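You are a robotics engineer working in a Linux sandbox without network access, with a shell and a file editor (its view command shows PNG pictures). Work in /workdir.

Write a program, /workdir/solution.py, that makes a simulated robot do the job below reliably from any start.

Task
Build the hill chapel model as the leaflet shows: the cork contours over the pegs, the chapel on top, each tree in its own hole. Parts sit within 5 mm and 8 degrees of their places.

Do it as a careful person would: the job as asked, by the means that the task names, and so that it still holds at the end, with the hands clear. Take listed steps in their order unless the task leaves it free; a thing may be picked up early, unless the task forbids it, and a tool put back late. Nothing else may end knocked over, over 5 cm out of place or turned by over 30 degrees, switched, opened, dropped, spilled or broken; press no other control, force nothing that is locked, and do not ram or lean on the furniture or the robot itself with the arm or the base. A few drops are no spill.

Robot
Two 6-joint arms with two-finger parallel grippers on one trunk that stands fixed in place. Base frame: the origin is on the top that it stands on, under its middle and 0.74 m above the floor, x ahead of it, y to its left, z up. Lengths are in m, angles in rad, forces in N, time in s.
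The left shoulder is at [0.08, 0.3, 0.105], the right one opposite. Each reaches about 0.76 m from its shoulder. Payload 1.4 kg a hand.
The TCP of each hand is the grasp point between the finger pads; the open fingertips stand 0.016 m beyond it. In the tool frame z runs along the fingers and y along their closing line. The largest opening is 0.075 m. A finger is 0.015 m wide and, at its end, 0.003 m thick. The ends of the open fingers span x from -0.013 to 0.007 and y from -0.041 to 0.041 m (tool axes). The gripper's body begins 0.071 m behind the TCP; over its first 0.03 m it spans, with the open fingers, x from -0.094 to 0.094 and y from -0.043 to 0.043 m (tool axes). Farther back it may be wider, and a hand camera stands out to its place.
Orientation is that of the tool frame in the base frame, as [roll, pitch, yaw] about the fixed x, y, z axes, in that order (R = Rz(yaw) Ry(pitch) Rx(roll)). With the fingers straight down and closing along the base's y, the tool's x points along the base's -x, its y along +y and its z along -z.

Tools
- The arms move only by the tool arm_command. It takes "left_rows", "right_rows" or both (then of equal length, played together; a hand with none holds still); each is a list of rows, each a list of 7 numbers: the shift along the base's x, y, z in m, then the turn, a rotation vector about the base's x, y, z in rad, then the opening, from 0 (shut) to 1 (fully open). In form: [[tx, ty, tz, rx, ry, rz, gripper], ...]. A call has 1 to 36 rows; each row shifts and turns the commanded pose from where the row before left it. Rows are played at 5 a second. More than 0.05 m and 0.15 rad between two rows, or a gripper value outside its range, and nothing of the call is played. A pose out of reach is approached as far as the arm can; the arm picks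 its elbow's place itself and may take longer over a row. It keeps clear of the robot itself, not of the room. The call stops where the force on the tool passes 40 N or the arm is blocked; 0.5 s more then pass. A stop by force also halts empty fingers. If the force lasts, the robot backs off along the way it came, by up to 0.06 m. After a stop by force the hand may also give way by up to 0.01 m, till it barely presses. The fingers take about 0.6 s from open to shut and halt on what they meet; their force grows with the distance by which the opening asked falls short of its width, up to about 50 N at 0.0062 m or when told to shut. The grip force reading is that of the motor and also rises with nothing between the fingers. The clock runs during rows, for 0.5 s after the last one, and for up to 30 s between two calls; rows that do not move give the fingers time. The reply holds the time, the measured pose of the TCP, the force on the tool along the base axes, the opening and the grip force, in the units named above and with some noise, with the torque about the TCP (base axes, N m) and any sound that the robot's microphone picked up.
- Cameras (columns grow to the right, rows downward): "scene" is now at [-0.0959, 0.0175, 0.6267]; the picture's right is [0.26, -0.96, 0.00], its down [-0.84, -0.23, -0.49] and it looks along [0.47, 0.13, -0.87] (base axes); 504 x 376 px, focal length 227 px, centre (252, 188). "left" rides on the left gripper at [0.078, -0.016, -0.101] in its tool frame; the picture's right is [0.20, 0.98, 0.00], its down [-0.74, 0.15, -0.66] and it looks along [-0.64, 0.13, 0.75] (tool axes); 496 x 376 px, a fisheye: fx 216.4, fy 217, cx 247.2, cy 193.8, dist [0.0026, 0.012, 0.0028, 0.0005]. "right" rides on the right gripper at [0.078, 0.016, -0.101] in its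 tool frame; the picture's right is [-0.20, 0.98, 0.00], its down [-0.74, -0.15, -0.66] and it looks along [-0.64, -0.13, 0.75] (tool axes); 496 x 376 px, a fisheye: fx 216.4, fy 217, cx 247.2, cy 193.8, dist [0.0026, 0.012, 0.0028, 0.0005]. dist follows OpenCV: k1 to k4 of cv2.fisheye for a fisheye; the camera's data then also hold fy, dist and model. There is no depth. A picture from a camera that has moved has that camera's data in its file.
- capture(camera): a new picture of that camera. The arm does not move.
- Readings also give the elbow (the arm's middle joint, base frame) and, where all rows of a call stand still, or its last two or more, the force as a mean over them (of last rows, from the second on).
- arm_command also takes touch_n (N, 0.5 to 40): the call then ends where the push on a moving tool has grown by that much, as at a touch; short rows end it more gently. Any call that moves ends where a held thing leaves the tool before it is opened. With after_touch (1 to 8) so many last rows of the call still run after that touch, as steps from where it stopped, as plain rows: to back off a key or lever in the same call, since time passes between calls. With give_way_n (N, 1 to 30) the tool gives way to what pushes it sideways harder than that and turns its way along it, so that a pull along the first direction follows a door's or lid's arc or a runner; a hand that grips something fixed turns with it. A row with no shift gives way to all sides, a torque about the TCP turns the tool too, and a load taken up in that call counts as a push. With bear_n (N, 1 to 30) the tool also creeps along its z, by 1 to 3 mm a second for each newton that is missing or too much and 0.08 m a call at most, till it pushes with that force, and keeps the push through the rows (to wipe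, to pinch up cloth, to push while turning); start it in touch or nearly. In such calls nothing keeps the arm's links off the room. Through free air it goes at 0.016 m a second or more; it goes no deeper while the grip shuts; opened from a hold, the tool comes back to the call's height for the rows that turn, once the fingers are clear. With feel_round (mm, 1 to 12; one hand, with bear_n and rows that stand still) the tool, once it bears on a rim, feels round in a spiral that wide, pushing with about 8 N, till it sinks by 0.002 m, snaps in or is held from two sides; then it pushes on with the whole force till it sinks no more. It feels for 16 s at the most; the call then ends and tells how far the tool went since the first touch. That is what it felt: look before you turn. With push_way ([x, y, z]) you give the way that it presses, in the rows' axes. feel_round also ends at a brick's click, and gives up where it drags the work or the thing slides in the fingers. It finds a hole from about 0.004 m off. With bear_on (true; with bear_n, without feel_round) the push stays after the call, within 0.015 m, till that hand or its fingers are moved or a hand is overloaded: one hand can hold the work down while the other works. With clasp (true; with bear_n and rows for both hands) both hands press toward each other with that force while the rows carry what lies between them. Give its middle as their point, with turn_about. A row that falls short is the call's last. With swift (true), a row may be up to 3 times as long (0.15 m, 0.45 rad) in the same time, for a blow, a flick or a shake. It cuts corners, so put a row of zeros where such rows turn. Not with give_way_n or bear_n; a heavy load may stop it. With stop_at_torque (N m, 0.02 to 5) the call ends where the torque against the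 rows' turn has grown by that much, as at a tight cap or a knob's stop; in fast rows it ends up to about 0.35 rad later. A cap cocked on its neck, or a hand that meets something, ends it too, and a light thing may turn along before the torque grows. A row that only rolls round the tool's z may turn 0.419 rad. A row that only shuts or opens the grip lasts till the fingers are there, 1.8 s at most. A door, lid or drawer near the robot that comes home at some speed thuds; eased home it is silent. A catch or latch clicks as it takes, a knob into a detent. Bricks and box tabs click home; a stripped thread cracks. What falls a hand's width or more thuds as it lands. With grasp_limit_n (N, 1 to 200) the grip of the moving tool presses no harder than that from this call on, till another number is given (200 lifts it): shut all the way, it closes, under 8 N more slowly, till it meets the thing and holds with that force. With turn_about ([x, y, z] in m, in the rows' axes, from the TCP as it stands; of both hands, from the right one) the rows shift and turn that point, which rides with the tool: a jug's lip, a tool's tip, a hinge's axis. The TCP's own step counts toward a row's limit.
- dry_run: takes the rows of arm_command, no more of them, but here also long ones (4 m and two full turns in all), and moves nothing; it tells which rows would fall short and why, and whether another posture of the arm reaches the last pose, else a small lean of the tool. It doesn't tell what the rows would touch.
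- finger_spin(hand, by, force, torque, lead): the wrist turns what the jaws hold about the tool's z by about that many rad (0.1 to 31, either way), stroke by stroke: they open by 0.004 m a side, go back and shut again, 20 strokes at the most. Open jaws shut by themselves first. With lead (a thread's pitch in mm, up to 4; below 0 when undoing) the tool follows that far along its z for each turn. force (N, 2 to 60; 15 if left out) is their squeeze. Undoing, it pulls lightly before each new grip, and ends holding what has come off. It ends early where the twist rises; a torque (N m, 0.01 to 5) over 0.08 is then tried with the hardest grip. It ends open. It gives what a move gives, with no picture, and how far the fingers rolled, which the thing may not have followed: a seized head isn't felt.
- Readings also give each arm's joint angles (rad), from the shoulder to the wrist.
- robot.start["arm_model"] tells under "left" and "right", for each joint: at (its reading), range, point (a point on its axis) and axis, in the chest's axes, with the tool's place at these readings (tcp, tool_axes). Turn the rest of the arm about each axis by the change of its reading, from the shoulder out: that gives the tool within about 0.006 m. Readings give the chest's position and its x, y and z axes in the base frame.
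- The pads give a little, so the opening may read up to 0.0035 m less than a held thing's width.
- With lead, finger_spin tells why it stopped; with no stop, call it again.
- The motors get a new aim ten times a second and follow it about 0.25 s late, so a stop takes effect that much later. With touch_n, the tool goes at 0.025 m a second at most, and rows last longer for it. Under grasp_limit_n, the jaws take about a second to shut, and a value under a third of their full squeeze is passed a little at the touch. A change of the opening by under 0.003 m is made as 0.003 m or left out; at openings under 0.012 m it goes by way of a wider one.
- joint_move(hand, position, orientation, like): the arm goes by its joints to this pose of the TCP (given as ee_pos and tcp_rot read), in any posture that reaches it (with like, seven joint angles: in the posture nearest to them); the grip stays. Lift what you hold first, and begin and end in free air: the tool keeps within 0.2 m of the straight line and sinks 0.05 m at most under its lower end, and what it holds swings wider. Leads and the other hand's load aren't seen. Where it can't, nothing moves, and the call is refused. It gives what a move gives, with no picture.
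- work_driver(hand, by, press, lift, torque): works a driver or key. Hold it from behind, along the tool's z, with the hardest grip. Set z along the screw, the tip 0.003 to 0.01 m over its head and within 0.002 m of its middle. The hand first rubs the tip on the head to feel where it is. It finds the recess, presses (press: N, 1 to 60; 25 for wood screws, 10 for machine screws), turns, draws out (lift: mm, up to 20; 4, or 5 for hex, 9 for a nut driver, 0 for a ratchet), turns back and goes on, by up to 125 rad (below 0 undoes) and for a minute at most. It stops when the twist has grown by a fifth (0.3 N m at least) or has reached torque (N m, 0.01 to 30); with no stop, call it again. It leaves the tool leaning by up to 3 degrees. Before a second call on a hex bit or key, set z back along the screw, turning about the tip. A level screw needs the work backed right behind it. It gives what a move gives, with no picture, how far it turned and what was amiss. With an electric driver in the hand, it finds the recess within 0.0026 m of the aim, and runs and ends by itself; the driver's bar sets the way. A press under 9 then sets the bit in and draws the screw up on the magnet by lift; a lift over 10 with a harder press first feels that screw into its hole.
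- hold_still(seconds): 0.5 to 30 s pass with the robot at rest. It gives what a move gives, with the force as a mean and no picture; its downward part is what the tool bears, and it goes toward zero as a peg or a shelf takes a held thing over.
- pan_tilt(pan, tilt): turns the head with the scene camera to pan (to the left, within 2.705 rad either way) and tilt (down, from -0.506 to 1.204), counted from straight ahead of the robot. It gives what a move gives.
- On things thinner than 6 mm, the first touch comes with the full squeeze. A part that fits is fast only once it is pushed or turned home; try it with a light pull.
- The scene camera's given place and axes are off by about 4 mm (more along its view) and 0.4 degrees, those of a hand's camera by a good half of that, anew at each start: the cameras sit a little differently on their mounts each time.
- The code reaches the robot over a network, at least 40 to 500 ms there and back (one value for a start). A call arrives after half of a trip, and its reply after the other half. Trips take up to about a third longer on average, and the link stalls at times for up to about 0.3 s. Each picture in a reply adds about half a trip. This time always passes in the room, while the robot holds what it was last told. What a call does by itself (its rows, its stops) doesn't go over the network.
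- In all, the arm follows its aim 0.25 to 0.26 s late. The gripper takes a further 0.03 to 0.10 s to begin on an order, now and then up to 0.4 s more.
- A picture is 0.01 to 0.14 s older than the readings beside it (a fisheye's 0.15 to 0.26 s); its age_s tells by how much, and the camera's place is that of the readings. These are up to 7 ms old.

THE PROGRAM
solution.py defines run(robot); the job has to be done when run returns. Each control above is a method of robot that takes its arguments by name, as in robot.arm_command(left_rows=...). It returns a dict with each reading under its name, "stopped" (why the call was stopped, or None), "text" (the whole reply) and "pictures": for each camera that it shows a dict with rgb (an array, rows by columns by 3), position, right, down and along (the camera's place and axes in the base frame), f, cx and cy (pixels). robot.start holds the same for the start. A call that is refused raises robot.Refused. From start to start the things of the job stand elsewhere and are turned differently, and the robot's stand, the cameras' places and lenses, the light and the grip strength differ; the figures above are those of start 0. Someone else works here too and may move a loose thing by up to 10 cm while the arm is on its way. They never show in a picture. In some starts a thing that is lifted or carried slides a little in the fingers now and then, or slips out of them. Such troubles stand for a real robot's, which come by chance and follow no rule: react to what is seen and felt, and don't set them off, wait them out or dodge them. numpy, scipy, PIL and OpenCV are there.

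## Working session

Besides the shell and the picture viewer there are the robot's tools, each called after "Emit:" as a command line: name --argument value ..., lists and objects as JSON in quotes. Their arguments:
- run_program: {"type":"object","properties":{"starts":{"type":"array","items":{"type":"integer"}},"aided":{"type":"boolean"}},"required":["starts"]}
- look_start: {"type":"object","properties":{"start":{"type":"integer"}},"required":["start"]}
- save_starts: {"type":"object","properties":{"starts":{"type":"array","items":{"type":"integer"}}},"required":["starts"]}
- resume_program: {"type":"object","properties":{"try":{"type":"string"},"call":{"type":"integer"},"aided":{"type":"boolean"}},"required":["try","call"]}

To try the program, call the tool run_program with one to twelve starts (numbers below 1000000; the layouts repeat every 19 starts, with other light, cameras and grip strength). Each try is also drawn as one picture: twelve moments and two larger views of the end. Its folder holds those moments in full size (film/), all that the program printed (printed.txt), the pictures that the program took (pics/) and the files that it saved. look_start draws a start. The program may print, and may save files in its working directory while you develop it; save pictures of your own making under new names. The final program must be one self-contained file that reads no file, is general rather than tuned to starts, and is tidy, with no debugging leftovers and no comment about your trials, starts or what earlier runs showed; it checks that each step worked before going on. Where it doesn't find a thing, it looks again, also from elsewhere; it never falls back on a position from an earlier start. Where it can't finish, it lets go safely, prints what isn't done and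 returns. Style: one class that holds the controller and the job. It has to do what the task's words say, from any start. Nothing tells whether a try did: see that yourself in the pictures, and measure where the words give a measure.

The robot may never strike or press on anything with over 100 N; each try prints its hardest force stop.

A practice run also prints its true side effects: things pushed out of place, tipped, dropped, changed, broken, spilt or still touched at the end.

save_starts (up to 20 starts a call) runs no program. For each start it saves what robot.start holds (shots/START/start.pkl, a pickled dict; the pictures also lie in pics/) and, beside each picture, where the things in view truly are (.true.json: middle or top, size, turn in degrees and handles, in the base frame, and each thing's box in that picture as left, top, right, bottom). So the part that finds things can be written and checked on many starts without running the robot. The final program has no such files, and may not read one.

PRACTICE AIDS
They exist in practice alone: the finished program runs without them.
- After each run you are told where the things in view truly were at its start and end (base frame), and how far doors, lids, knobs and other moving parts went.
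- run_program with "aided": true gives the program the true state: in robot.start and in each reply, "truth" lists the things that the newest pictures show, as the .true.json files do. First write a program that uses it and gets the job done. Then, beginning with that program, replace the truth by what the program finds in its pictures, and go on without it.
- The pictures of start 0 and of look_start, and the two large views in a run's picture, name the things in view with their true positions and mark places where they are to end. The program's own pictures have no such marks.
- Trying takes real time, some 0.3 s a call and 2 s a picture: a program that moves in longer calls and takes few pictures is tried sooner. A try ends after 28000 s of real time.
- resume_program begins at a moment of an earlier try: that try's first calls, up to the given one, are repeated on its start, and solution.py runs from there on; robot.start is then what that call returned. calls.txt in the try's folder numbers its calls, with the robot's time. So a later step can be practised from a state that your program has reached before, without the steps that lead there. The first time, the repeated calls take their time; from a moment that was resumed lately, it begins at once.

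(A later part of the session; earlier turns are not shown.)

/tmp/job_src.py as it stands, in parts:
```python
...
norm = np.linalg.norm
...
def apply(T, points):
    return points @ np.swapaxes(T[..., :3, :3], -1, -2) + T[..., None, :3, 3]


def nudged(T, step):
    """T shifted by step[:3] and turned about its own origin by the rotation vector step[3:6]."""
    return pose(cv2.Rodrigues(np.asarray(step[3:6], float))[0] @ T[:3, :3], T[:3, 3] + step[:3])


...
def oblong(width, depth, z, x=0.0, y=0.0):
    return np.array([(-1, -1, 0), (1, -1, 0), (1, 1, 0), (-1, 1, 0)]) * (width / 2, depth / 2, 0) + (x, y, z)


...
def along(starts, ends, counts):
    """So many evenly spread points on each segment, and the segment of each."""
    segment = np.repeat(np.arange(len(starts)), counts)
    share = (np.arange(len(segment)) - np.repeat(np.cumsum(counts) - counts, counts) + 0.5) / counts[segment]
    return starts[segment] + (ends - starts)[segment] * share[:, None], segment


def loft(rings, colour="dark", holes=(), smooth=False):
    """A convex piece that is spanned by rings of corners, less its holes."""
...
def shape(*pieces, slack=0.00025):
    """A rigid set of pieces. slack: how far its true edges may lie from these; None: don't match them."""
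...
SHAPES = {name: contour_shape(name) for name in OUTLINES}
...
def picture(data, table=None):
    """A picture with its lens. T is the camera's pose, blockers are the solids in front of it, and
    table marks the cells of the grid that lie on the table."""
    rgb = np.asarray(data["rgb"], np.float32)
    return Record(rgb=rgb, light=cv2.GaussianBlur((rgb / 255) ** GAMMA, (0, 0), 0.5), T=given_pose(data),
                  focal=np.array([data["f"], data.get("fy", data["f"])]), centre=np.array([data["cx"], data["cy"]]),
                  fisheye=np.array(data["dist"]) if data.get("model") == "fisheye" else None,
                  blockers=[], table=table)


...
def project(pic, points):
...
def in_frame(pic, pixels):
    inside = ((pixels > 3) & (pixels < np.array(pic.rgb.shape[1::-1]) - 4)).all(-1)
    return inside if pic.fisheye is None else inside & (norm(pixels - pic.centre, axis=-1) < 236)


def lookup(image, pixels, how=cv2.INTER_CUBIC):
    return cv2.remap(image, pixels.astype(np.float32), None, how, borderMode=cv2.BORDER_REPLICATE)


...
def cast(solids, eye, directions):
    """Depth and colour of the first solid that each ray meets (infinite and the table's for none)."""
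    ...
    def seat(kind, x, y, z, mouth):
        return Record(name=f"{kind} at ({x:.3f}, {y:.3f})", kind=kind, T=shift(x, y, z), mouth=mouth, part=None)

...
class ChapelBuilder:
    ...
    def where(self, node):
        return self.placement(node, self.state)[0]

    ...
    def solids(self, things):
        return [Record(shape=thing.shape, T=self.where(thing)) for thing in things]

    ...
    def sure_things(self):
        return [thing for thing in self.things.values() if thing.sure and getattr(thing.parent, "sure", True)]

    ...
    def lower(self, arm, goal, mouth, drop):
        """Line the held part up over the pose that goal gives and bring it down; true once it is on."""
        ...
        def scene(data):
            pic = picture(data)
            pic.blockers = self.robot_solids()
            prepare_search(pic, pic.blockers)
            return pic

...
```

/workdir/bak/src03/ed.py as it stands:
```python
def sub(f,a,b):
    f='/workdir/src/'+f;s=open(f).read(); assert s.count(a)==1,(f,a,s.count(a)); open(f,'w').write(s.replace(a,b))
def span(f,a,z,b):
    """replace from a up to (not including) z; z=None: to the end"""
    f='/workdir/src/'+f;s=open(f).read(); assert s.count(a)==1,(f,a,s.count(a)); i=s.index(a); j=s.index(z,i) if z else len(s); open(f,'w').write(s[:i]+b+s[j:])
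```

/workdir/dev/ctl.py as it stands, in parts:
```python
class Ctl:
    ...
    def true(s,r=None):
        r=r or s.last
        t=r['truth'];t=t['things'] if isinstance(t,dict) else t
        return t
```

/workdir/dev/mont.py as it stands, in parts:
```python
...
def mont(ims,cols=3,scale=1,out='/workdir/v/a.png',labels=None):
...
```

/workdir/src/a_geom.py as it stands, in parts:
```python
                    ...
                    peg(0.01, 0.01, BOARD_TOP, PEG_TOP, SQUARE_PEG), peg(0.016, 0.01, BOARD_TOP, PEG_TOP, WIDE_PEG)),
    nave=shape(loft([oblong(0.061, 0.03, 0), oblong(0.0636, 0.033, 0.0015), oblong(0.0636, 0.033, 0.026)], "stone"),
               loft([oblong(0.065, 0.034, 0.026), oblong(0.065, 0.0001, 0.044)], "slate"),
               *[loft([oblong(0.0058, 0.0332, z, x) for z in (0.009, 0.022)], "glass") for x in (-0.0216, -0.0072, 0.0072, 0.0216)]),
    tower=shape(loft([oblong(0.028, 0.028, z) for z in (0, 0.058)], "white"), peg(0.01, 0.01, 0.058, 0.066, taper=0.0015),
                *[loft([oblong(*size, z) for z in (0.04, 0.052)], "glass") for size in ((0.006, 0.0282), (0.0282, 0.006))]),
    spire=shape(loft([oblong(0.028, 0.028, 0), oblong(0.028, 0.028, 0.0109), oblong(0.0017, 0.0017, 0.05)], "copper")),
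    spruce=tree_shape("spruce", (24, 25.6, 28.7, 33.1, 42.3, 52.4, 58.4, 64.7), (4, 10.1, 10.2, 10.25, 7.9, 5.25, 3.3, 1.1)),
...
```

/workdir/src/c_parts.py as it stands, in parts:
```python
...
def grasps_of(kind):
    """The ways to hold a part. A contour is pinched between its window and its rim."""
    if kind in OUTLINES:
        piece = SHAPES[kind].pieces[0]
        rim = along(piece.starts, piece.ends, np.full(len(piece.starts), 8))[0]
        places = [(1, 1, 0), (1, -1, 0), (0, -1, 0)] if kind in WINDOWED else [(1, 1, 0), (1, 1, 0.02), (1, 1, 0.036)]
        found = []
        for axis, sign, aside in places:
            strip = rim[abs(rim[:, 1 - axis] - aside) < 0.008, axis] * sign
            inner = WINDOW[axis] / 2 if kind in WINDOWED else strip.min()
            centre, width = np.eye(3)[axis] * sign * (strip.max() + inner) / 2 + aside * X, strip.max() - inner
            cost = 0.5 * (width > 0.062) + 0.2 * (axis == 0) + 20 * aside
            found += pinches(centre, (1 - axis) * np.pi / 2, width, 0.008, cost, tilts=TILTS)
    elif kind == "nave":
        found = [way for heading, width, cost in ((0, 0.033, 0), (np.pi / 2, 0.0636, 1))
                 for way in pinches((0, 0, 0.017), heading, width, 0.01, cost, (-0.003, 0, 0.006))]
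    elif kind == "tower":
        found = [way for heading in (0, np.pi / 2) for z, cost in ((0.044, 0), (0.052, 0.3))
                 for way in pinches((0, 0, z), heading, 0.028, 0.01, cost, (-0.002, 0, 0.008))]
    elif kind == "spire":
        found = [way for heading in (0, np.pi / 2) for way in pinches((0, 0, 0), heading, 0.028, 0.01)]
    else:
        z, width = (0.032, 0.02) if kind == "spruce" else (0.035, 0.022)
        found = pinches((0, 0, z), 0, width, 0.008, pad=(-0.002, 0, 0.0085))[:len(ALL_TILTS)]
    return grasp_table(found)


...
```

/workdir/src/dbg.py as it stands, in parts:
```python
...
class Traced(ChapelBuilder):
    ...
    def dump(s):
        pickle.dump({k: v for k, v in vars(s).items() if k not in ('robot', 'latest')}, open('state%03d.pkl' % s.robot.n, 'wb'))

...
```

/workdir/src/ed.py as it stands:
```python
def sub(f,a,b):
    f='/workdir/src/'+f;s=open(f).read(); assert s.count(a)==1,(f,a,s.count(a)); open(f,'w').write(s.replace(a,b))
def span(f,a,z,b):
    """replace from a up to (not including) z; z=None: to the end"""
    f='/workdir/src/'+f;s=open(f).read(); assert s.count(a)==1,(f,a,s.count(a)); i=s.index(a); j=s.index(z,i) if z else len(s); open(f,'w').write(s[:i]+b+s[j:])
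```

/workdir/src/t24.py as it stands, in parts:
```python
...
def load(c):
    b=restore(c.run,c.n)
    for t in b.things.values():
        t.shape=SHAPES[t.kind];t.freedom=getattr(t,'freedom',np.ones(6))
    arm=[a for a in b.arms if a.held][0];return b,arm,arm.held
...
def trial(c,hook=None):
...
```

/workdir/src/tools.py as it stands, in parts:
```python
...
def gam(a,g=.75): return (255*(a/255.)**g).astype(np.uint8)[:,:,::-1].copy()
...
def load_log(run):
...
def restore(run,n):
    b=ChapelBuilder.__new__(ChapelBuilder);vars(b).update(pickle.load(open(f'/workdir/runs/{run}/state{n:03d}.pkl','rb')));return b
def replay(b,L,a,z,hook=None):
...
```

View /workdir/v/c30.png

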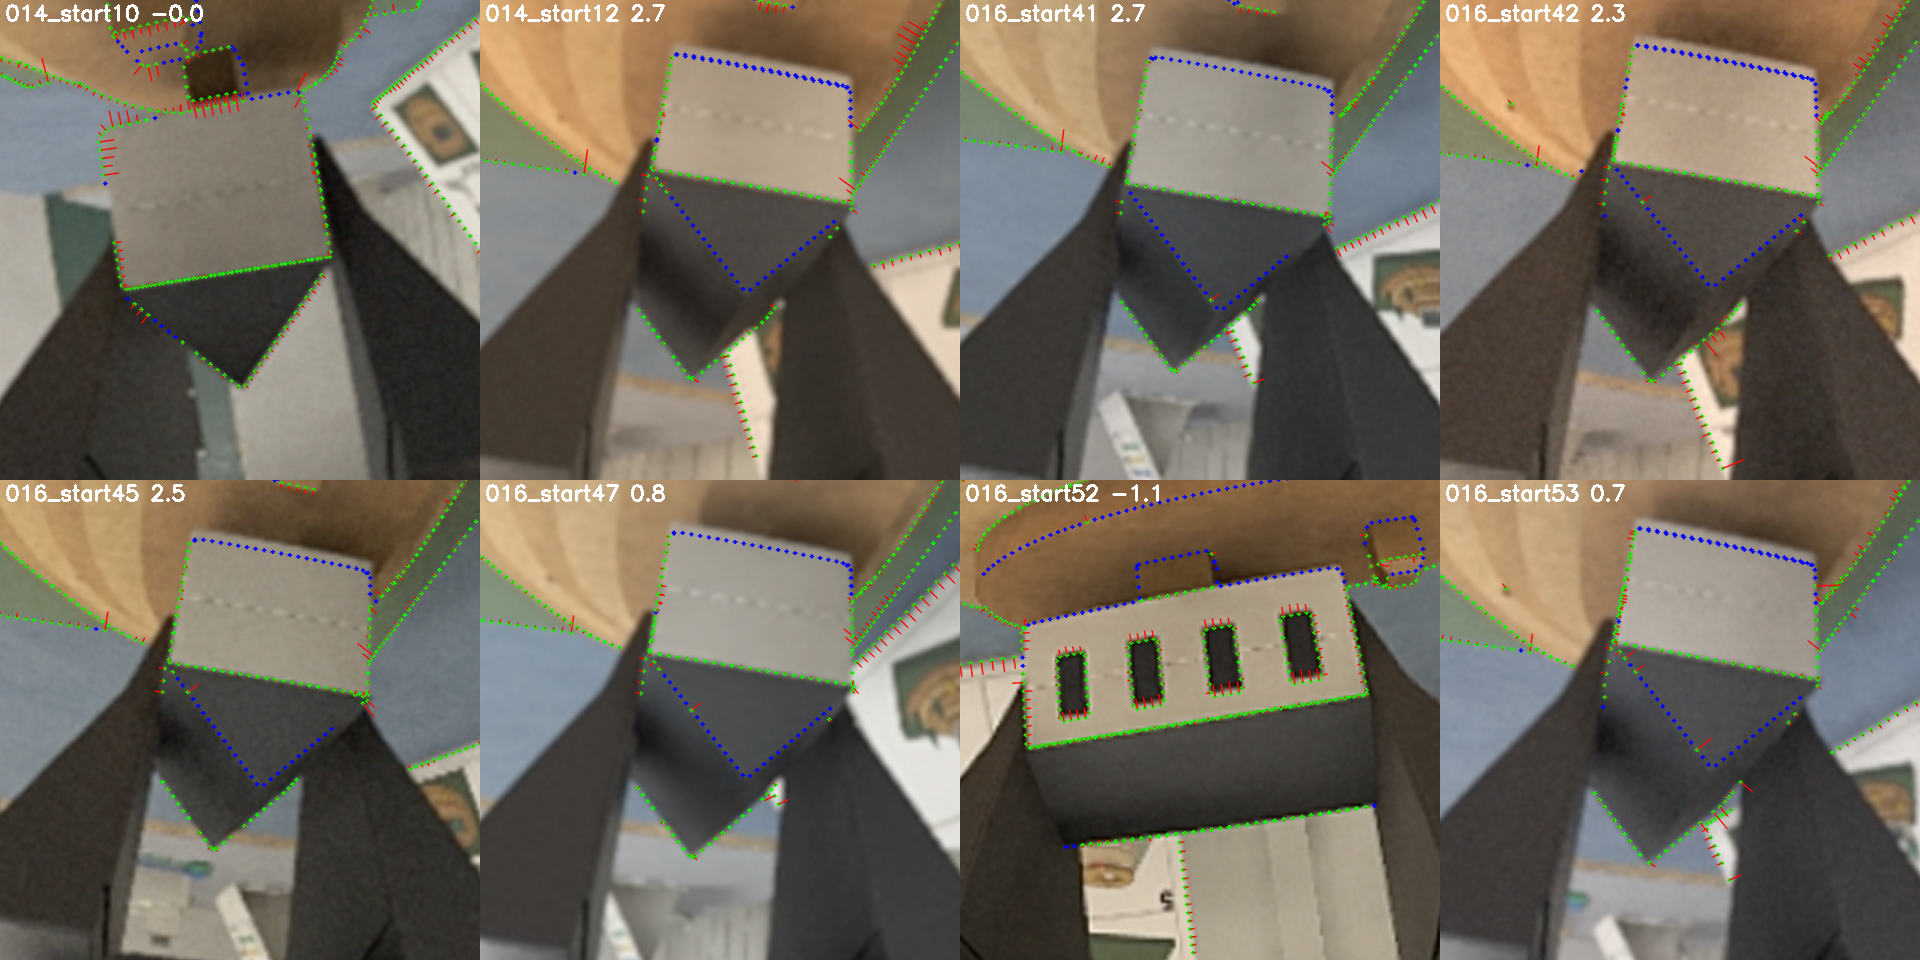

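```bash
cd /workdir/src; cat t24.py t25.py t23.py; python3 - <<'E'
import json,glob
j=json.load(open(glob.glob('/workdir/shots/0/**/*scene.true.json',recursive=True)[0]))
j=j['things'] if isinstance(j,dict) else j
for x in j:
    if 'nave' in x['name'] or 'tower' in x['name'] or 'spire' in x['name']: print(x)
E
```

```text
# benchmark: error of held parts over their seats; builds /tmp/held.pkl once
from tools import *
import re,copy
def build(runs):
    S={s.name:s for st in stages() for s in st};out=[]
    for d in [d for r in runs for d in sorted(glob.glob(f'/workdir/runs/{r}*'))]:
        run=os.path.basename(d);L=load_log(run);B=None;cur=None
        for l in open(d+'/log.txt'):
            w=l.split()
            if len(w)<3: continue
            if w[2]=='mount' and w[3]!='->': seat=S[re.search(r'\w+ at \(.*\)',l).group(0)];cur=None
            if w[2]=='lower' and w[3]!='->': cur=Record(run=run,n=int(w[0]),seat=seat,looks=[])
            if w[2]=='look':
                n=int(w[0]);r=L[n][2]
                for t in r.get('truth',[]):
                    if 'baseboard' in t['name']: B=t
                if cur and '| off' in l:
                    G=true_poses([B])['baseboard']@seat.T;c=[t for t in r['truth'] if short(t['name'])==seat.kind]
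                    if not c: continue
                    t=min(c,key=lambda t:norm(np.array(t['centre'][:2])-G[:2,3]))
                    cur.looks.append(Record(n=n,data=list(r['pictures'].values())[0],reply=[x[2] for x in L[:n] if x[0]!='capture'][-1],true=np.array(t['centre'])-apply(G,SHAPES[seat.kind].middle[None])[0],tilt=t['tilt']))
                    if len(cur.looks)==2:
                        if os.path.exists(f'{d}/state{cur.n:03d}.pkl'): out.append(cur)
                        cur=None
    pickle.dump(out,open('/tmp/held.pkl','wb'))
def load(c):
    b=restore(c.run,c.n)
    for t in b.things.values():
        t.shape=SHAPES[t.kind];t.freedom=getattr(t,'freedom',np.ones(6))
    arm=[a for a in b.arms if a.held][0];return b,arm,arm.held
def error(b,t,c,k):
    G=b.where(b.board)@c.seat.T;m=t.shape.middle[None];e=apply(b.where(t),m)[0]-apply(G,m)[0]-k.true
    ray=apply(b.where(t),m)[0]-b.where(t.parent.camera)[:3,3];return e,ray/norm(ray)
def trial(c,hook=None):
    b,arm,t=load(c)
    for i,(k,s) in enumerate(zip(c.looks[:1]+c.looks,(2.5,1,.3))):
        b.read(k.reply)
        if i==0:
            e,ray=error(b,t,c,k);T=pose(position=-ray*(e@ray))@b.where(t);b.put_node(t,arm,inverse(b.where(arm))@T,SLIDE*.01)
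        b.loosen(t,s*SLIDE);pic=b.absorb(k.data,arm.camera,t)
        if hook: hook(b,t,pic,i)
    e,ray=error(b,t,c,k);return (e@ray)*1e3,norm(e-ray*(e@ray))*1e3
def bench(kinds,runs=('014','016')):
    C=pickle.load(open('/tmp/held.pkl','rb'))
    for kind in kinds:
        R=np.array([trial(c) for c in C if c.seat.kind==kind and c.run[:3] in runs])
        print(kind,'mean %.1f sd %.1f side %.1f |'%(R[:,0].mean(),R[:,0].std(),R[:,1].mean()),' '.join('%.0f'%x for x in R[:,0]),flush=True)
if __name__=='__main__':
    if sys.argv[1]=='build': build(sys.argv[2:])
    else: bench(sys.argv[1:])
from t24 import *
C=pickle.load(open('/tmp/held.pkl','rb'));ims=[]
cs=[c for c in C if c.seat.kind==sys.argv[2]]
for j in map(int,sys.argv[4:]):
    c=cs[j];s=int(sys.argv[3])
    def hook(b,t,pic,i):
        if i!=2: return
        u=project(pic,apply(b.where(t),t.shape.middle[None]))[0];h=480//s//2;sl=(slice(int(u[1]-h)*s,int(u[1]+h)*s),slice(int(u[0]-h)*s,int(u[0]+h)*s))
        im=cv2.resize(gam(pic.rgb),None,fx=s,fy=s,interpolation=cv2.INTER_CUBIC);raw=im.copy()
        for p,a,x in zip(pic.edges.pixel,pic.edges.across,pic.errors):
            f=lambda p:tuple(np.round(((p+.5)*s-.5)*16).astype(int).tolist())
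            cv2.circle(im,f(p),24,(255,0,0) if np.isnan(x) else (0,255,0),-1,cv2.LINE_AA,4)
            if np.isfinite(x): cv2.line(im,f(p),f(p+a*x*3),(0,0,255),1,cv2.LINE_AA,4)
        ims.append(im[sl].copy())
    r=trial(c,hook);cv2.putText(ims[-1],'%s %.1f'%(c.run,r[0]),(5,20),0,.7,(255,255,255),2)
mont(ims,4,1,f'/workdir/v/{sys.argv[1]}.png')
# estimated minus true offset of held parts over their seats, from logs
from tools import *
import re
def truth_offsets(r,kind):
    th=r.get('truth',[]);B=[t for t in th if 'baseboard' in t['name']]
    return [t for t in th if short(t['name'])==kind],B
rows={}
for d in sorted(glob.glob(f'/workdir/runs/{sys.argv[1]}*')):
    L=pickle.load(open(d+'/log.pkl','rb'));seat=None;B=None;inl=False
    S={s.name:s for st in stages() for s in st}
    for l in open(d+'/log.txt'):
        w=l.split()
        if len(w)<3: continue
        if w[2]=='mount' and w[3]!='->': seat=S[re.search(r'\w+ at \(.*\)',l).group(0)];k=0;inl=False
        if w[2]=='lower' and w[3]!='->': inl=True;k=0
        if w[2]=='look':
            r=L[int(w[0])][2]
            for t in r.get('truth',[]):
                if 'baseboard' in t['name']: B=t
            if not(inl and '| off' in l): continue
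            k+=1
            if k!=2: continue
            off=np.array(l.split('| off')[1].split(),float)
            G=true_poses([B])['baseboard']@seat.T;c=[t for t in r['truth'] if short(t['name'])==seat.kind]
            if not c: continue
            t=min(c,key=lambda t:norm(np.array(t['centre'][:2])-G[:2,3]));m=SHAPES[seat.kind].middle
            true=np.array(t['centre'])-apply(G,m[None])[0]
            est=off[:3]/1e3+np.cross(np.radians(off[3:]),G[:3,:3]@m)
            p=list(r['pictures'].values())[0];ray=G[:3,3]+true-p['position'];ray/=norm(ray);e=(est-true)*1e3
            rows.setdefault(seat.kind,[]).append((d.split('start')[1],e@ray,norm(e-ray*(e@ray))))
for k,v in rows.items(): print(k,' '.join('%s:%.1f/%.1f'%x for x in v))
{'name': 'model chapel nave', 'centre': [0.481, 0.061, 0.022], 'size': [0.065, 0.034, 0.044], 'yaw': 44.0, 'tilt': 0, 'foot_top_z': [0.0, 0.044], 'box': [274, 120, 291, 142]}
{'name': 'model chapel tower', 'centre': [0.572, 0.124, 0.033], 'size': [0.028, 0.028, 0.066], 'yaw': 53.0, 'tilt': 0, 'foot_top_z': [0.0, 0.066], 'box': [265, 99, 277, 118]}
{'name': 'model chapel spire', 'centre': [0.632, 0.188, 0.025], 'size': [0.028, 0.028, 0.05], 'yaw': 21.0, 'tilt': 0, 'foot_top_z': [0.0, 0.05], 'box': [254, 91, 262, 104]}
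```

```bash
cd /workdir/src; export OMP_NUM_THREADS=1; cat > t27.py <<'E'
from t24 import *
C=pickle.load(open('/tmp/held.pkl','rb'));ims=[]
cs=[c for c in C if c.seat.kind=='nave']
print([(i,c.run) for i,c in enumerate(cs)])
for j in map(int,sys.argv[2:]):
    c=cs[j];L=load_log(c.run)
    caps=[n for n in range(c.n,0,-1) if L[n][0]=='capture'][:3]
    b,arm,t=load(c)
    for n in caps[::-1]:
        p=list(L[n][2]['pictures'].values())[0]
        tr=[x for x in L[n][2]['truth'] if 'nave' in x['name']][0];x0,y0,x1,y1=tr['box'];cx,cy=(x0+x1)//2,(y0+y1)//2;h=max(x1-x0,y1-y0)//2+6
        im=gam(p['rgb'],.6)[max(cy-h,0):cy+h,max(cx-h,0):cx+h]
        ims.append(cv2.resize(im,(560,560),interpolation=cv2.INTER_CUBIC))
mont(ims,3,1,f'/workdir/v/{sys.argv[1]}.png')
E
python3 t27.py c31 0 8 14
```

```text
[(0, '014_start10'), (1, '014_start12'), (2, '014_start16'), (3, '014_start19'), (4, '014_start21'), (5, '014_start25'), (6, '014_start26'), (7, '014_start27'), (8, '014_start6'), (9, '014_start8'), (10, '016_start41'), (11, '016_start42'), (12, '016_start42'), (13, '016_start43'), (14, '016_start45'), (15, '016_start47'), (16, '016_start47'), (17, '016_start47'), (18, '016_start49'), (19, '016_start51'), (20, '016_start52'), (21, '016_start53'), (22, '016_start53'), (23, '016_start55'), (24, '016_start56')]Traceback (most recent call last):
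  File "/workdir/src/t27.py", line 11, in <module>
    tr=[x for x in L[n][2]['truth'] if 'nave' in x['name']][0];x0,y0,x1,y1=tr['box'];cx,cy=(x0+x1)//2,(y0+y1)//2;h=max(x1-x0,y1-y0)//2+6
                                                                           ~~^^^^^^^
KeyError: 'box'
```

View /workdir/v/c31.png

```text
The path /workdir/v/c31.png does not exist. Please provide a valid path.
```

```bash
cd /workdir/src; export OMP_NUM_THREADS=1; cat > t27.py <<'E'
from t24 import *
C=pickle.load(open('/tmp/held.pkl','rb'));ims=[]
cs=[c for c in C if c.seat.kind=='nave']
for j in map(int,sys.argv[2:]):
    c=cs[j];L=load_log(c.run)
    caps=[n for n in range(c.n,0,-1) if L[n][0]=='capture'][:3]
    for n in caps[::-1]:
        p=list(L[n][2]['pictures'].values())[0];pic=picture(p)
        tr=[x for x in L[n][2]['truth'] if 'nave' in x['name']][0];cx,cy=project(pic,np.array(tr['centre'])).astype(int);h=int(.05*217/norm(tr['centre']-pic.T[:3,3]))
        im=gam(p['rgb'],.6)[max(cy-h,0):cy+h,max(cx-h,0):cx+h]
        ims.append(cv2.resize(im,(560,560),interpolation=cv2.INTER_CUBIC))
mont(ims,3,1,f'/workdir/v/{sys.argv[1]}.png')
E
python3 t27.py c31 0 8 14
```

```text
(no output)
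```

View /workdir/v/c31.png

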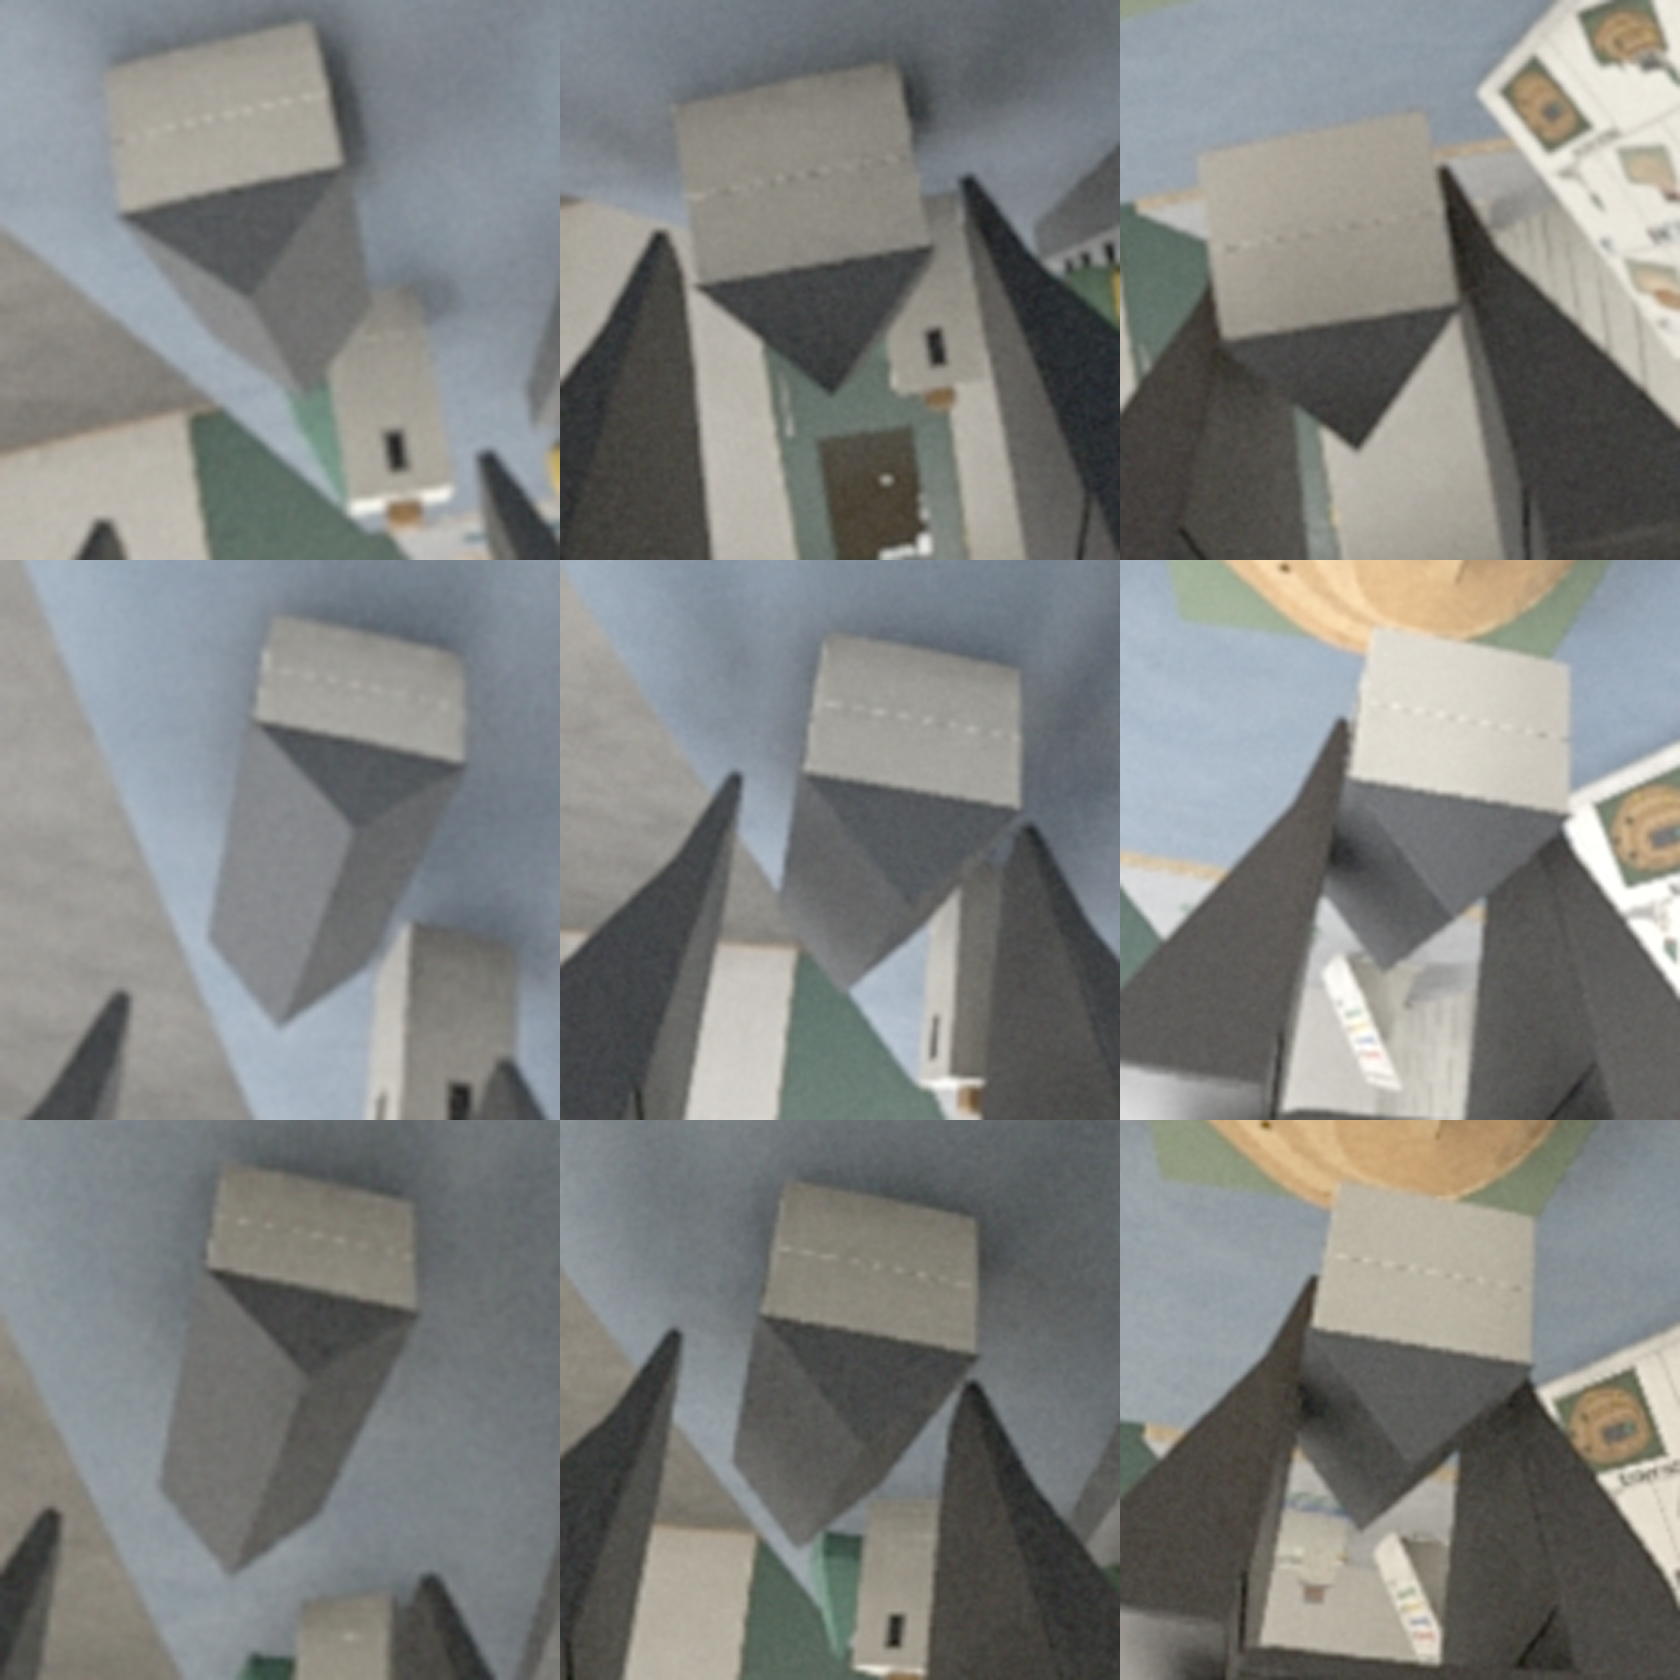

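```bash
cd /workdir/src; export OMP_NUM_THREADS=1; cat > t28.py <<'E'
# collect close pictures of a part with fitted poses -> /tmp/close_KIND.pkl
from t24 import *
kind=sys.argv[1];out=[]
C=pickle.load(open('/tmp/held.pkl','rb'));seen=set()
for c in [c for c in C if c.seat.kind==kind]:
    def keep(b,t,pic,tag):
        out.append(Record(run=c.run,tag=tag,T=b.where(t),pic=Record(**{**vars(pic),'blockers':pic.blockers+b.solids([x for x in b.sure_things() if x is not t])})))
    if c.run in seen: continue
    seen.add(c.run)
    trial(c,lambda b,t,pic,i: i==2 and keep(b,t,pic,'held'))
    lines=[l.split() for l in open(f'/workdir/runs/{c.run}/log.txt')]
    n0=[int(w[0]) for w in lines if len(w)>3 and w[2]=='mount' and w[3]==kind][0];n1=[int(w[0]) for w in lines if len(w)>3 and w[2]=='pinch' and int(w[0])>n0][0]
    b=restore(c.run,n0);L=load_log(c.run)
    for t in b.things.values(): t.shape=SHAPES[t.kind];t.freedom=getattr(t,'freedom',np.ones(6))
    t=b.things[kind]
    replay(b,L,n0,n1,lambda n,pic,r: t.sure and norm(pic.T[:3,3]-b.where(t)[:3,3])<.24 and keep(b,t,pic,'table'))
pickle.dump(out,open(f'/tmp/close_{kind}.pkl','wb'));print(len(out))
E
cat > t29.py <<'E'
from tools import *
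from scipy.optimize import least_squares
D=pickle.load(open('/tmp/close_nave.pkl','rb'))
names='L W H RL RW top wx1 wx2 ww wz0 wz1'.split();p0=np.array([64,33,26,64,33,44,7.2,21.6,5.8,9,22.])
def segs(p):
    L,W,H,RL,RW,top,x1,x2,ww,z0,z1=p/1e3
    R=[np.array([oblong(L,W,0),oblong(L,W,H)]),np.array([oblong(RL,RW,H),oblong(RL,1e-4,top)])]+[np.array([oblong(ww,W+.0006,z,x) for z in(z0,z1)]) for x in(-x2,-x1,x1,x2)]
    a=np.vstack([np.vstack([r[0],r[1],r[0]]) for r in R]);b=np.vstack([np.vstack([np.roll(r[0],-1,0),np.roll(r[1],-1,0),r[1]]) for r in R])
    return a,b,shape(*[loft(r) for r in R])
def measure(d,p,reach):
    a,b,body=segs(p);pic=d.pic;n=np.maximum(norm(project(pic,apply(d.T,a))-project(pic,apply(d.T,b)),axis=1)//2,0).astype(int)
    P,s=along(a,b,n);sh=norm(P-a[s],axis=1)/norm(b-a,axis=1)[s];W=apply(d.T,P);eye=pic.T[:3,3];rg=norm(W-eye,axis=1)
    ok=(cast([Record(shape=body,T=d.T)]+pic.blockers,eye,(W-eye)/rg[:,None])[0]>rg-.0006)&(sh>.08)&(sh<.92)&~((s>=4)&(s<8))
    u=project(pic,W);t=project(pic,apply(d.T,P+1e-4*(b-a)[s]))-u;t/=norm(t,axis=1)[:,None];ac=t[:,::-1]*(-1,1);ok&=in_frame(pic,u)
    u,t,ac,s,sh=u[ok],t[ok],ac[ok],s[ok],sh[ok];o=np.arange(-reach-1,reach+1.1,.25)
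    l=sum(lookup(pic.light,u[:,None]+o[:,None]*ac[:,None]+k*t[:,None]) for k in(-1,0,1))/3
    st=l[:,8:]-l[:,:-8];g=norm(st,axis=2);o=o[4:-4];k=g.argmax(1);r=np.arange(len(k))
    good=(k>0)&(k<len(o)-1)&(norm(st[r,k]/(l[r,k+4]+.01),axis=1)>.3);k=np.clip(k,1,len(o)-2)
    A,B,Cc=g[r,k-1],g[r,k],g[r,k+1];f=o[k]+.125*(A-Cc)/np.minimum(A-2*B+Cc,-1e-9)
    return Record(u=(u+ac*f[:,None])[good],ac=ac[good],s=s[good],sh=sh[good])
def res(d,m,ab,x):
    a,b=ab;P=a[m.s]+(b-a)[m.s]*m.sh[:,None];return ((project(d.pic,apply(nudged(d.T,x),P))-m.u)*m.ac).sum(1)
p=p0.copy()
for it,reach in enumerate((4,3,2,2,2)):
    H=np.diag(1/np.array([3,3,3,3,3,.01,1,1,1,1,1])**2);g=-H@(p-p0);E=[];ab=segs(p)[:2];abs_=[segs(p+.01*e)[:2] for e in np.eye(len(p))];keep=[]
    for d in D:
        m=measure(d,p,reach)
        if len(m.s)<40: continue
        for _ in range(4):
            r=res(d,m,ab,np.zeros(6));Jx=np.array([(res(d,m,ab,1e-6*e)-r)/1e-6 for e in np.eye(6)]).T;w=1/(1+(r/(reach/5))**2)**2/.3**2/4
            Hx=Jx.T@(Jx*w[:,None])+np.diag(1/np.repeat([.003,.05],3)**2);x=-np.linalg.solve(Hx,Jx.T@(w*r));d.T=nudged(d.T,x)
        r=res(d,m,ab,np.zeros(6));Jp=np.array([(res(d,m,q,np.zeros(6))-r)/.01 for q in abs_]).T
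        K=Jp.T@(Jx*w[:,None]);H+=Jp.T@(Jp*w[:,None])-K@np.linalg.solve(Hx,K.T);g-=Jp.T@(w*r)-K@np.linalg.solve(Hx,Jx.T@(w*r));E.append(r)
    p+=np.linalg.solve(H,g);print(it,np.median(abs(np.concatenate(E))),dict(zip(names,p.round(2))))
print(np.sqrt(np.diag(np.linalg.inv(H))))
E
time python3 t28.py nave; time python3 t29.py
```

```text
Traceback (most recent call last):
  File "/workdir/src/t28.py", line 12, in <module>
    n0=[int(w[0]) for w in lines if len(w)>3 and w[2]=='mount' and w[3]==kind][0];n1=[int(w[0]) for w in lines if len(w)>3 and w[2]=='pinch' and int(w[0])>n0][0]
                                                                                     ~~~~~~~~~~~~~~~~~~~~~~~~~~~~~~~~~~~~~~~~~~~~~~~~~~~~~~~~~~~~~~~~~~~~~~~~~^^^
IndexError: list index out of range

real	0m3.005s
user	0m2.181s
sys	0m0.574s
Traceback (most recent call last):
  File "/workdir/src/t29.py", line 3, in <module>
    D=pickle.load(open('/tmp/close_nave.pkl','rb'))
                  ~~~~^^^^^^^^^^^^^^^^^^^^^^^^^^^^
FileNotFoundError: [Errno 2] No such file or directory: '/tmp/close_nave.pkl'

real	0m0.934s
user	0m0.807s
sys	0m0.057s
```

```bash
cd /workdir/src; export OMP_NUM_THREADS=1; grep -A12 "mount nave" /workdir/runs/014_start10/log.txt | cut -c1-120; sed -i "s/w\[2\]=='pinch' and/w[2] in('pinch','reach_in','take') and/" t28.py; sed -i "s/for w in lines if len(w)>3 and w\[2\] in('pinch','reach_in','take') and int(w\[0\])>n0\]\[0\]/for w in lines if len(w)>3 and w[2]=='look' and int(w[0])>n0][1]/" t28.py; time python3 t28.py nave; time python3 t29.py
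```

```text
141   241 mount nave nave at (0.025, 0.000)
141   241   plan right at [-6.5  0.  18.6] z [ 0.8  0.  -0.6] spot None
141   241   take right nave
142   247     travel right True [ 34.5  10.  116.2   5.4   6.   -3.6] err [-1.5  0.3 -0.8 -1.8  1.2  3. ]
143   247     look 0.85 nave 132/162 | upd 0.8 1.0 0.9 -0.2 0.2 -0.1
144   250     glide -1.0 -3.4 -3.5 -0.2 0.6 -0.3 F [-3. -4.  0.] open 53.4
145   250     look 0.69 baseboard 21/50 nave 108/151 | upd 0.5 0.5 -0.2 -0.0 0.0 -0.0
147   253     settle -0.3 -3.5 -3.3 -0.2 0.6 -0.4 => 1.0 -0.3 0.9 0.2 0.2 0.7 n 2 F [ 1.  0. -1.]
148   255     glide 0.1 -1.1 -0.8 -0.0 0.2 0.1 F [ 1. -0.  2.] open 53.4
148   255     settle 0.0 -1.1 -0.8 -0.0 0.2 0.1 => 0.0 -1.1 -0.8 -0.0 0.2 0.1 n 0 F [ 1. -0.  2.]
150   258     glide -2.4 0.5 0.6 0.1 0.2 0.3 F [ 2.  2. -1.] open 32.0
150   258   put right nave at (0.025, 0.000)
150   258     carry right
51
0 0.2610027210831223 {'L': np.float64(63.55), 'W': np.float64(32.56), 'H': np.float64(26.1), 'RL': np.float64(64.35), 'RW': np.float64(33.6), 'top': np.float64(44.0), 'wx1': np.float64(7.25), 'wx2': np.float64(21.84), 'ww': np.float64(5.99), 'wz0': np.float64(8.46), 'wz1': np.float64(21.54)}
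1 0.17213216118397534 {'L': np.float64(63.96), 'W': np.float64(32.33), 'H': np.float64(26.1), 'RL': np.float64(64.91), 'RW': np.float64(33.96), 'top': np.float64(44.0), 'wx1': np.float64(7.31), 'wx2': np.float64(22.02), 'ww': np.float64(6.06), 'wz0': np.float64(8.07), 'wz1': np.float64(21.27)}
2 0.1232738462315279 {'L': np.float64(64.11), 'W': np.float64(32.24), 'H': np.float64(26.09), 'RL': np.float64(65.12), 'RW': np.float64(34.05), 'top': np.float64(44.0), 'wx1': np.float64(7.32), 'wx2': np.float64(22.07), 'ww': np.float64(6.07), 'wz0': np.float64(7.97), 'wz1': np.float64(21.19)}
3 0.11432578443711852 {'L': np.float64(64.16), 'W': np.float64(32.19), 'H': np.float64(26.09), 'RL': np.float64(65.19), 'RW': np.float64(34.09), 'top': np.float64(44.0), 'wx1': np.float64(7.33), 'wx2': np.float64(22.09), 'ww': np.float64(6.08), 'wz0': np.float64(7.93), 'wz1': np.float64(21.16)}
4 0.11167644991824673 {'L': np.float64(64.18), 'W': np.float64(32.17), 'H': np.float64(26.08), 'RL': np.float64(65.22), 'RW': np.float64(34.11), 'top': np.float64(44.0), 'wx1': np.float64(7.33), 'wx2': np.float64(22.09), 'ww': np.float64(6.08), 'wz0': np.float64(7.92), 'wz1': np.float64(21.15)}
[0.1054 0.0297 0.0269 0.1232 0.046  0.01   0.036  0.0433 0.0504 0.0638 0.0593]
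real	0m57.759s
user	0m53.816s
sys	0m2.210s

real	0m3.979s
user	0m3.610s
sys	0m0.303s
```

```bash
cd /workdir/src; export OMP_NUM_THREADS=1; python3 - <<'E'
from ed import *
sub('a_geom.py','''loft([oblong(0.061, 0.03, 0), oblong(0.0636, 0.033, 0.0015), oblong(0.0636, 0.033, 0.026)], "stone"),''','''loft([oblong(0.064, 0.032, z) for z in (0, 0.026)], "stone"),''')
sub('a_geom.py','''oblong(0.0058, 0.0332, z, x) for z in (0.009, 0.022)], "glass") for x in (-0.0216, -0.0072, 0.0072, 0.0216)]''','''oblong(0.006, 0.0326, z, x) for z in (0.008, 0.021)], "glass") for x in (-0.022, -0.0073, 0.0073, 0.022)]''')
sub('c_parts.py','((0, 0.033, 0), (np.pi / 2, 0.0636, 1))','((0, 0.033, 0), (np.pi / 2, 0.064, 1))')
E
time python3 t24.py nave tower spire smallest small largest
```

```text
nave mean -0.3 sd 0.5 side 0.8 | -1 1 -1 -1 0 -0 -0 0 0 0 0 0 0 -0 0 -1 -1 -0 -0 0 0 -1 -1 -0 -1
tower mean -0.7 sd 0.5 side 0.8 | -1 -1 -1 -1 -1 -0 -1 0 -1 -1 -0 -0 -2 -1 -1 -0 -1 -1 -1
spire mean -0.9 sd 0.4 side 1.0 | -1 -1 -1 -1 -0 -1 -1 -1 -1 -1 -1 -1 -1 -1 -2 -1 -1 0
smallest mean -0.5 sd 0.5 side 0.7 | -1 0 -1 -1 -0 -1 -0 0 -1 0 0 0 -1 -0 0 -1 -0 -1 -0 -1 -1 -1
small mean -0.1 sd 0.5 side 0.6 | -1 1 0 0 -1 -0 0 1 -1 -1 0 -1 -1 -1 -0 0 -0 0 1 -0 -0 -0
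largest mean -0.2 sd 0.6 side 0.7 | -1 1 0 -0 -0 0 -1 -1 1 -1 0 1 -0 -0 -1 -0 0 -0 -1 -0 -0 -0 -0
real	2m33.319s
user	2m20.466s
sys	0m10.190s
```

```bash
cd /workdir/src; export OMP_NUM_THREADS=1; python3 - <<'E'
from ed import *
sub('a_geom.py','''loft([oblong(0.028, 0.028, z) for z in (0, 0.058)], "white")''','''loft([oblong(0.0282, 0.0282, z) for z in (0, 0.058)], "white")''')
sub('a_geom.py','''((0.006, 0.0282), (0.0282, 0.006))''','''((0.006, 0.0286), (0.0286, 0.006))''')
sub('a_geom.py','''[oblong(0.028, 0.028, 0), oblong(0.028, 0.028, 0.0109), oblong''','''[oblong(0.0282, 0.0282, 0), oblong(0.0282, 0.0282, 0.0109), oblong''')
E
python3 t24.py tower spire & python3 t23.py 016 | grep -E "birch|spruce|nave"; grep -A45 "mount birch" /workdir/runs/016_start41/log.txt | cut -c1-170 | sed -n 12,50p; wait
```

```text
nave 41:2.4/1.5 42:-2.5/0.4 42:1.1/0.9 43:-1.7/0.3 45:2.4/0.6 47:-3.9/1.0 47:-3.0/1.0 47:-2.3/1.0 49:0.4/2.3 51:-2.9/0.8 52:-1.1/0.6 53:-4.4/0.2 53:-3.0/0.4 55:-2.1/1.3 56:-3.4/0.7
spruce 41:-0.7/0.2 42:-2.3/0.6 45:-1.9/0.3 47:-1.9/0.7 47:0.2/1.4 47:0.1/0.6 49:-0.3/1.4 49:0.7/0.5 49:0.4/0.4 51:-2.6/0.4 52:0.3/1.0 53:-2.5/0.4 53:-1.4/0.3 55:-2.2/0.7 56:-1.0/0.4
birch 41:4.5/1.4 42:5.1/1.5 45:5.8/1.7 47:5.8/1.7 47:0.6/0.3 47:3.0/0.4 49:3.5/1.5 49:2.4/1.0 51:5.2/1.3 52:5.4/1.5 53:5.7/1.0 55:3.6/0.6 56:5.3/1.5
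261   444   pinch left birch 2
263   447   glide 0.1 1.3 -2.0 -0.0 0.2 0.2 F [ 1.  0. -3.] open 20.3
263   447   put left birch at (0.049, -0.086)
263   447     carry left
264   451       travel left True [-13.   20.2  77.9  62.9  12.9 -29.9] err [ 2.2  3.8 -3.6 -5.8 -3.2  4.2]
265   451       look 0.95 birch 2 44/57 | upd -2.3 0.4 0.9 -0.0 -0.6 0.1 | off -6.6 -3.7 70.2 -0.0 -0.9 -0.0
265   451     lower left
266   454       glide -0.5 -2.5 -0.1 0.1 0.1 -0.2 F [-0. -1.  2.] open 20.3
267   454       look 0.84 small 24/48 smallest 32/108 birch 2 43/52 | upd -0.4 0.1 0.7 0.0 1.0 -0.1 | off -0.1 -2.3 15.8 -0.5 1.0 -0.0
269   457       settle -0.1 -2.3 2.8 -0.5 1.0 -0.1 => 0.2 -0.2 1.4 0.2 1.1 -0.2 n 2 F [ 3. -1.  1.]
270   457       look 0.86 small 24/47 smallest 42/108 birch 2 43/51 | upd -0.4 0.1 0.5 0.0 0.3 -0.1 | off 0.2 0.5 13.4 0.1 1.4 -0.0
274   462       settle 0.2 0.5 0.9 0.1 1.4 -0.1 => 0.7 0.3 0.6 -0.1 1.3 0.3 n 4 F [ 1. -0.  1.]
275   463       settle 0.7 0.3 7.1 -0.1 1.3 0.3 => 0.8 -0.1 2.7 -0.5 -0.1 0.4 n 1 F [ 4. -2.  2.]
276   465       glide 0.4 0.5 11.0 -0.3 -0.8 -0.0 F [ 2. -0.  9.] open 20.3
278   468       shove 4 0.8 0.0 8.6 -0.2 -1.0 0.1 F [-3.  2.  9.]
280   471       shove 8 0.9 0.5 8.6 -0.2 -1.0 0.1 F [-2.  0. 13.]
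281   471       look 0.83 small 29/54 smallest 25/119 birch 2 45/50 | upd 0.0 0.0 0.3 0.1 0.7 -0.2 | off 1.6 -0.0 8.3 -0.6 -0.5 0.0
282   474       glide -0.6 0.2 -2.3 0.1 0.3 -0.0 F [ 1. -1. -4.] open 20.3
283   475       glide -0.3 1.7 -1.1 -0.0 0.2 0.3 F [-4.  1. -2.] open 20.3
284   475       look 0.86 small 19/38 smallest 46/101 birch 2 48/54 | upd -0.0 0.0 0.2 0.0 0.6 -0.1 | off -0.5 1.9 15.5 -0.3 0.6 0.0
286   478       settle -0.5 1.9 2.5 -0.3 0.6 0.4 => 0.1 -0.2 -1.9 -1.2 0.9 2.5 n 2 F [ 0.  0. -1.]
287   478       look 0.83 small 34/67 smallest 29/129 birch 2 48/54 | upd 0.2 -0.0 0.0 0.0 0.5 -0.1 | off -0.4 -0.4 10.5 -1.5 1.3 0.0
289   481       settle -0.4 -0.4 -2.0 -1.5 1.3 2.5 => -0.2 -0.0 0.6 -1.3 1.1 1.9 n 2 F [-2.  1. -1.]
290   482       settle -0.2 -0.0 7.1 -1.3 1.1 1.9 => 2.1 -0.5 2.7 -0.9 -0.1 -1.9 n 1 F [ 3. -2.  2.]
291   483       glide 1.8 -0.2 11.0 -0.1 -0.7 -0.6 F [ 2. -2.  9.] open 20.3
293   486       shove 4 1.8 -0.4 8.5 -0.2 -1.2 -0.4 F [-3.  1.  9.]
295   490       shove 8 2.1 -0.3 8.3 -0.2 -1.1 -0.2 F [-1. -1. 13.]
296   490       look 0.85 small 35/60 smallest 37/124 birch 2 46/50 | upd -0.2 0.1 0.3 -0.0 -0.1 0.0 | off 2.9 -0.6 8.1 -0.2 -1.3 -0.0
297   492       glide -0.7 0.2 -1.0 -0.0 0.1 -0.0 F [ 1.  1. -2.] open 20.3
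298   493       glide -0.2 -0.0 1.7 -0.1 -0.4 -0.1 F [-5.  1. -1.] open 20.3
299   493       look 0.88 small 20/39 birch 2 51/57 | upd 0.0 -0.0 0.0 0.1 0.5 -0.0 | off -0.1 -0.4 18.5 -0.4 -0.0 -0.0
300   495       settle -0.1 -0.4 5.5 -0.4 -0.0 -0.1 => -0.4 -0.3 -1.3 -0.5 0.7 1.5 n 1 F [-3.  1. -0.]
301   495       look 0.83 small 32/62 smallest 27/124 birch 2 45/51 | upd -0.1 0.0 0.1 -0.0 0.1 -0.1 | off -0.4 -0.3 11.3 -0.5 0.8 0.0
302   497       settle -0.4 -0.3 -1.2 -0.5 0.8 1.5 => -0.2 -0.3 0.2 -0.5 0.7 1.3 n 1 F [ 2.  0. -0.]
303   498       settle -0.2 -0.3 6.7 -0.5 0.7 1.3 => 0.1 -0.0 2.0 -0.8 0.9 3.7 n 1 F [-3.  1.  1.]
tower mean -0.3 sd 0.4 side 0.7 | -0 0 -0 -0 -1 0 -0 1 -1 -0 0 -0 -1 -1 -0 0 -0 -1 -0
spire mean -0.5 sd 0.4 side 0.9 | -1 -1 -1 -0 0 -1 -1 -0 -1 -1 -0 -1 -0 -0 -1 -0 -1 1
```

```bash
cd /workdir/src; cat > t30.py <<'E'
# tries per lower() by kind
import sys,re,glob
rows={}
for f in sorted(glob.glob(f'/workdir/runs/{sys.argv[1]}*/log.txt')):
    st=re.findall(r'start(\d+)',f)[0];cur=None;prev=''
    for l in open(f):
        w=l.split()
        if len(w)<3: continue
        if w[2]=='put' and w[3]!='->': kind=w[4]
        if w[2]=='lower' and w[3]!='->': cur=[st,[]];rows.setdefault(kind,[]).append(cur)
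        elif w[2] in('mount','plan','set_aside'): cur=None
        if cur and w[2]=='look' and '| off' in l and prev in('shove','glide2'): cur[1].append(l.split('| off')[1].split()[2])
        prev=w[2] if not(w[2]=='glide' and prev=='settle') else 'glide2'
for k,v in rows.items(): print(k,' '.join('%s:%s'%(s,'/'.join(x)) for s,x in v if len(x)>1),'| first go',sum(len(x)==1 for s,x in v))
E
python3 t30.py 016; python3 t30.py 014
```

```text
small  | first go 11
spire 52:9.3/1.9 | first go 9
largest  | first go 11
large  | first go 11
medium  | first go 11
smallest  | first go 11
nave 42:13.5/13.7/13.7/13.7 47:13.8/13.9/13.8/13.8 47:14.3/14.3/13.6/14.1 51:13.6/13.4/13.3/1.0 53:13.5/14.0/14.0/14.0 53:10.8/-0.0 56:11.4/0.2 | first go 8
tower  | first go 11
spruce 42:11.1/1.2 47:9.7/9.9/-0.6 49:9.2/-0.8 52:9.1/0.3 | first go 11
birch 41:8.3/8.1/8.0/8.0 42:8.1/8.1/7.8/7.8 45:7.8/7.6/7.4/7.4 47:8.0/8.0/8.0/7.9 51:8.2/8.3/8.3/8.3 52:7.7/7.5/7.3/7.3 53:8.2/8.1/8.2/8.2 55:8.2/7.8/7.6/7.5 56:8.1/8.0/7.9/7.8 | first go 4
largest  | first go 12
large 17:52.8/33.7 | first go 11
medium  | first go 11
small  | first go 11
smallest 7:22.4/0.2 | first go 10
nave  | first go 10
tower  | first go 8
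spire  | first go 8
spruce 10:11.0/1.5 12:9.5/9.5/9.6/0.5 16:10.2/1.1 19:10.1/0.4 27:10.5/0.6 8:9.7/-0.4 8:8.5/-1.4 | first go 17
birch 19:12.0/12.5/2.7 27:11.3/1.5 | first go 14
```

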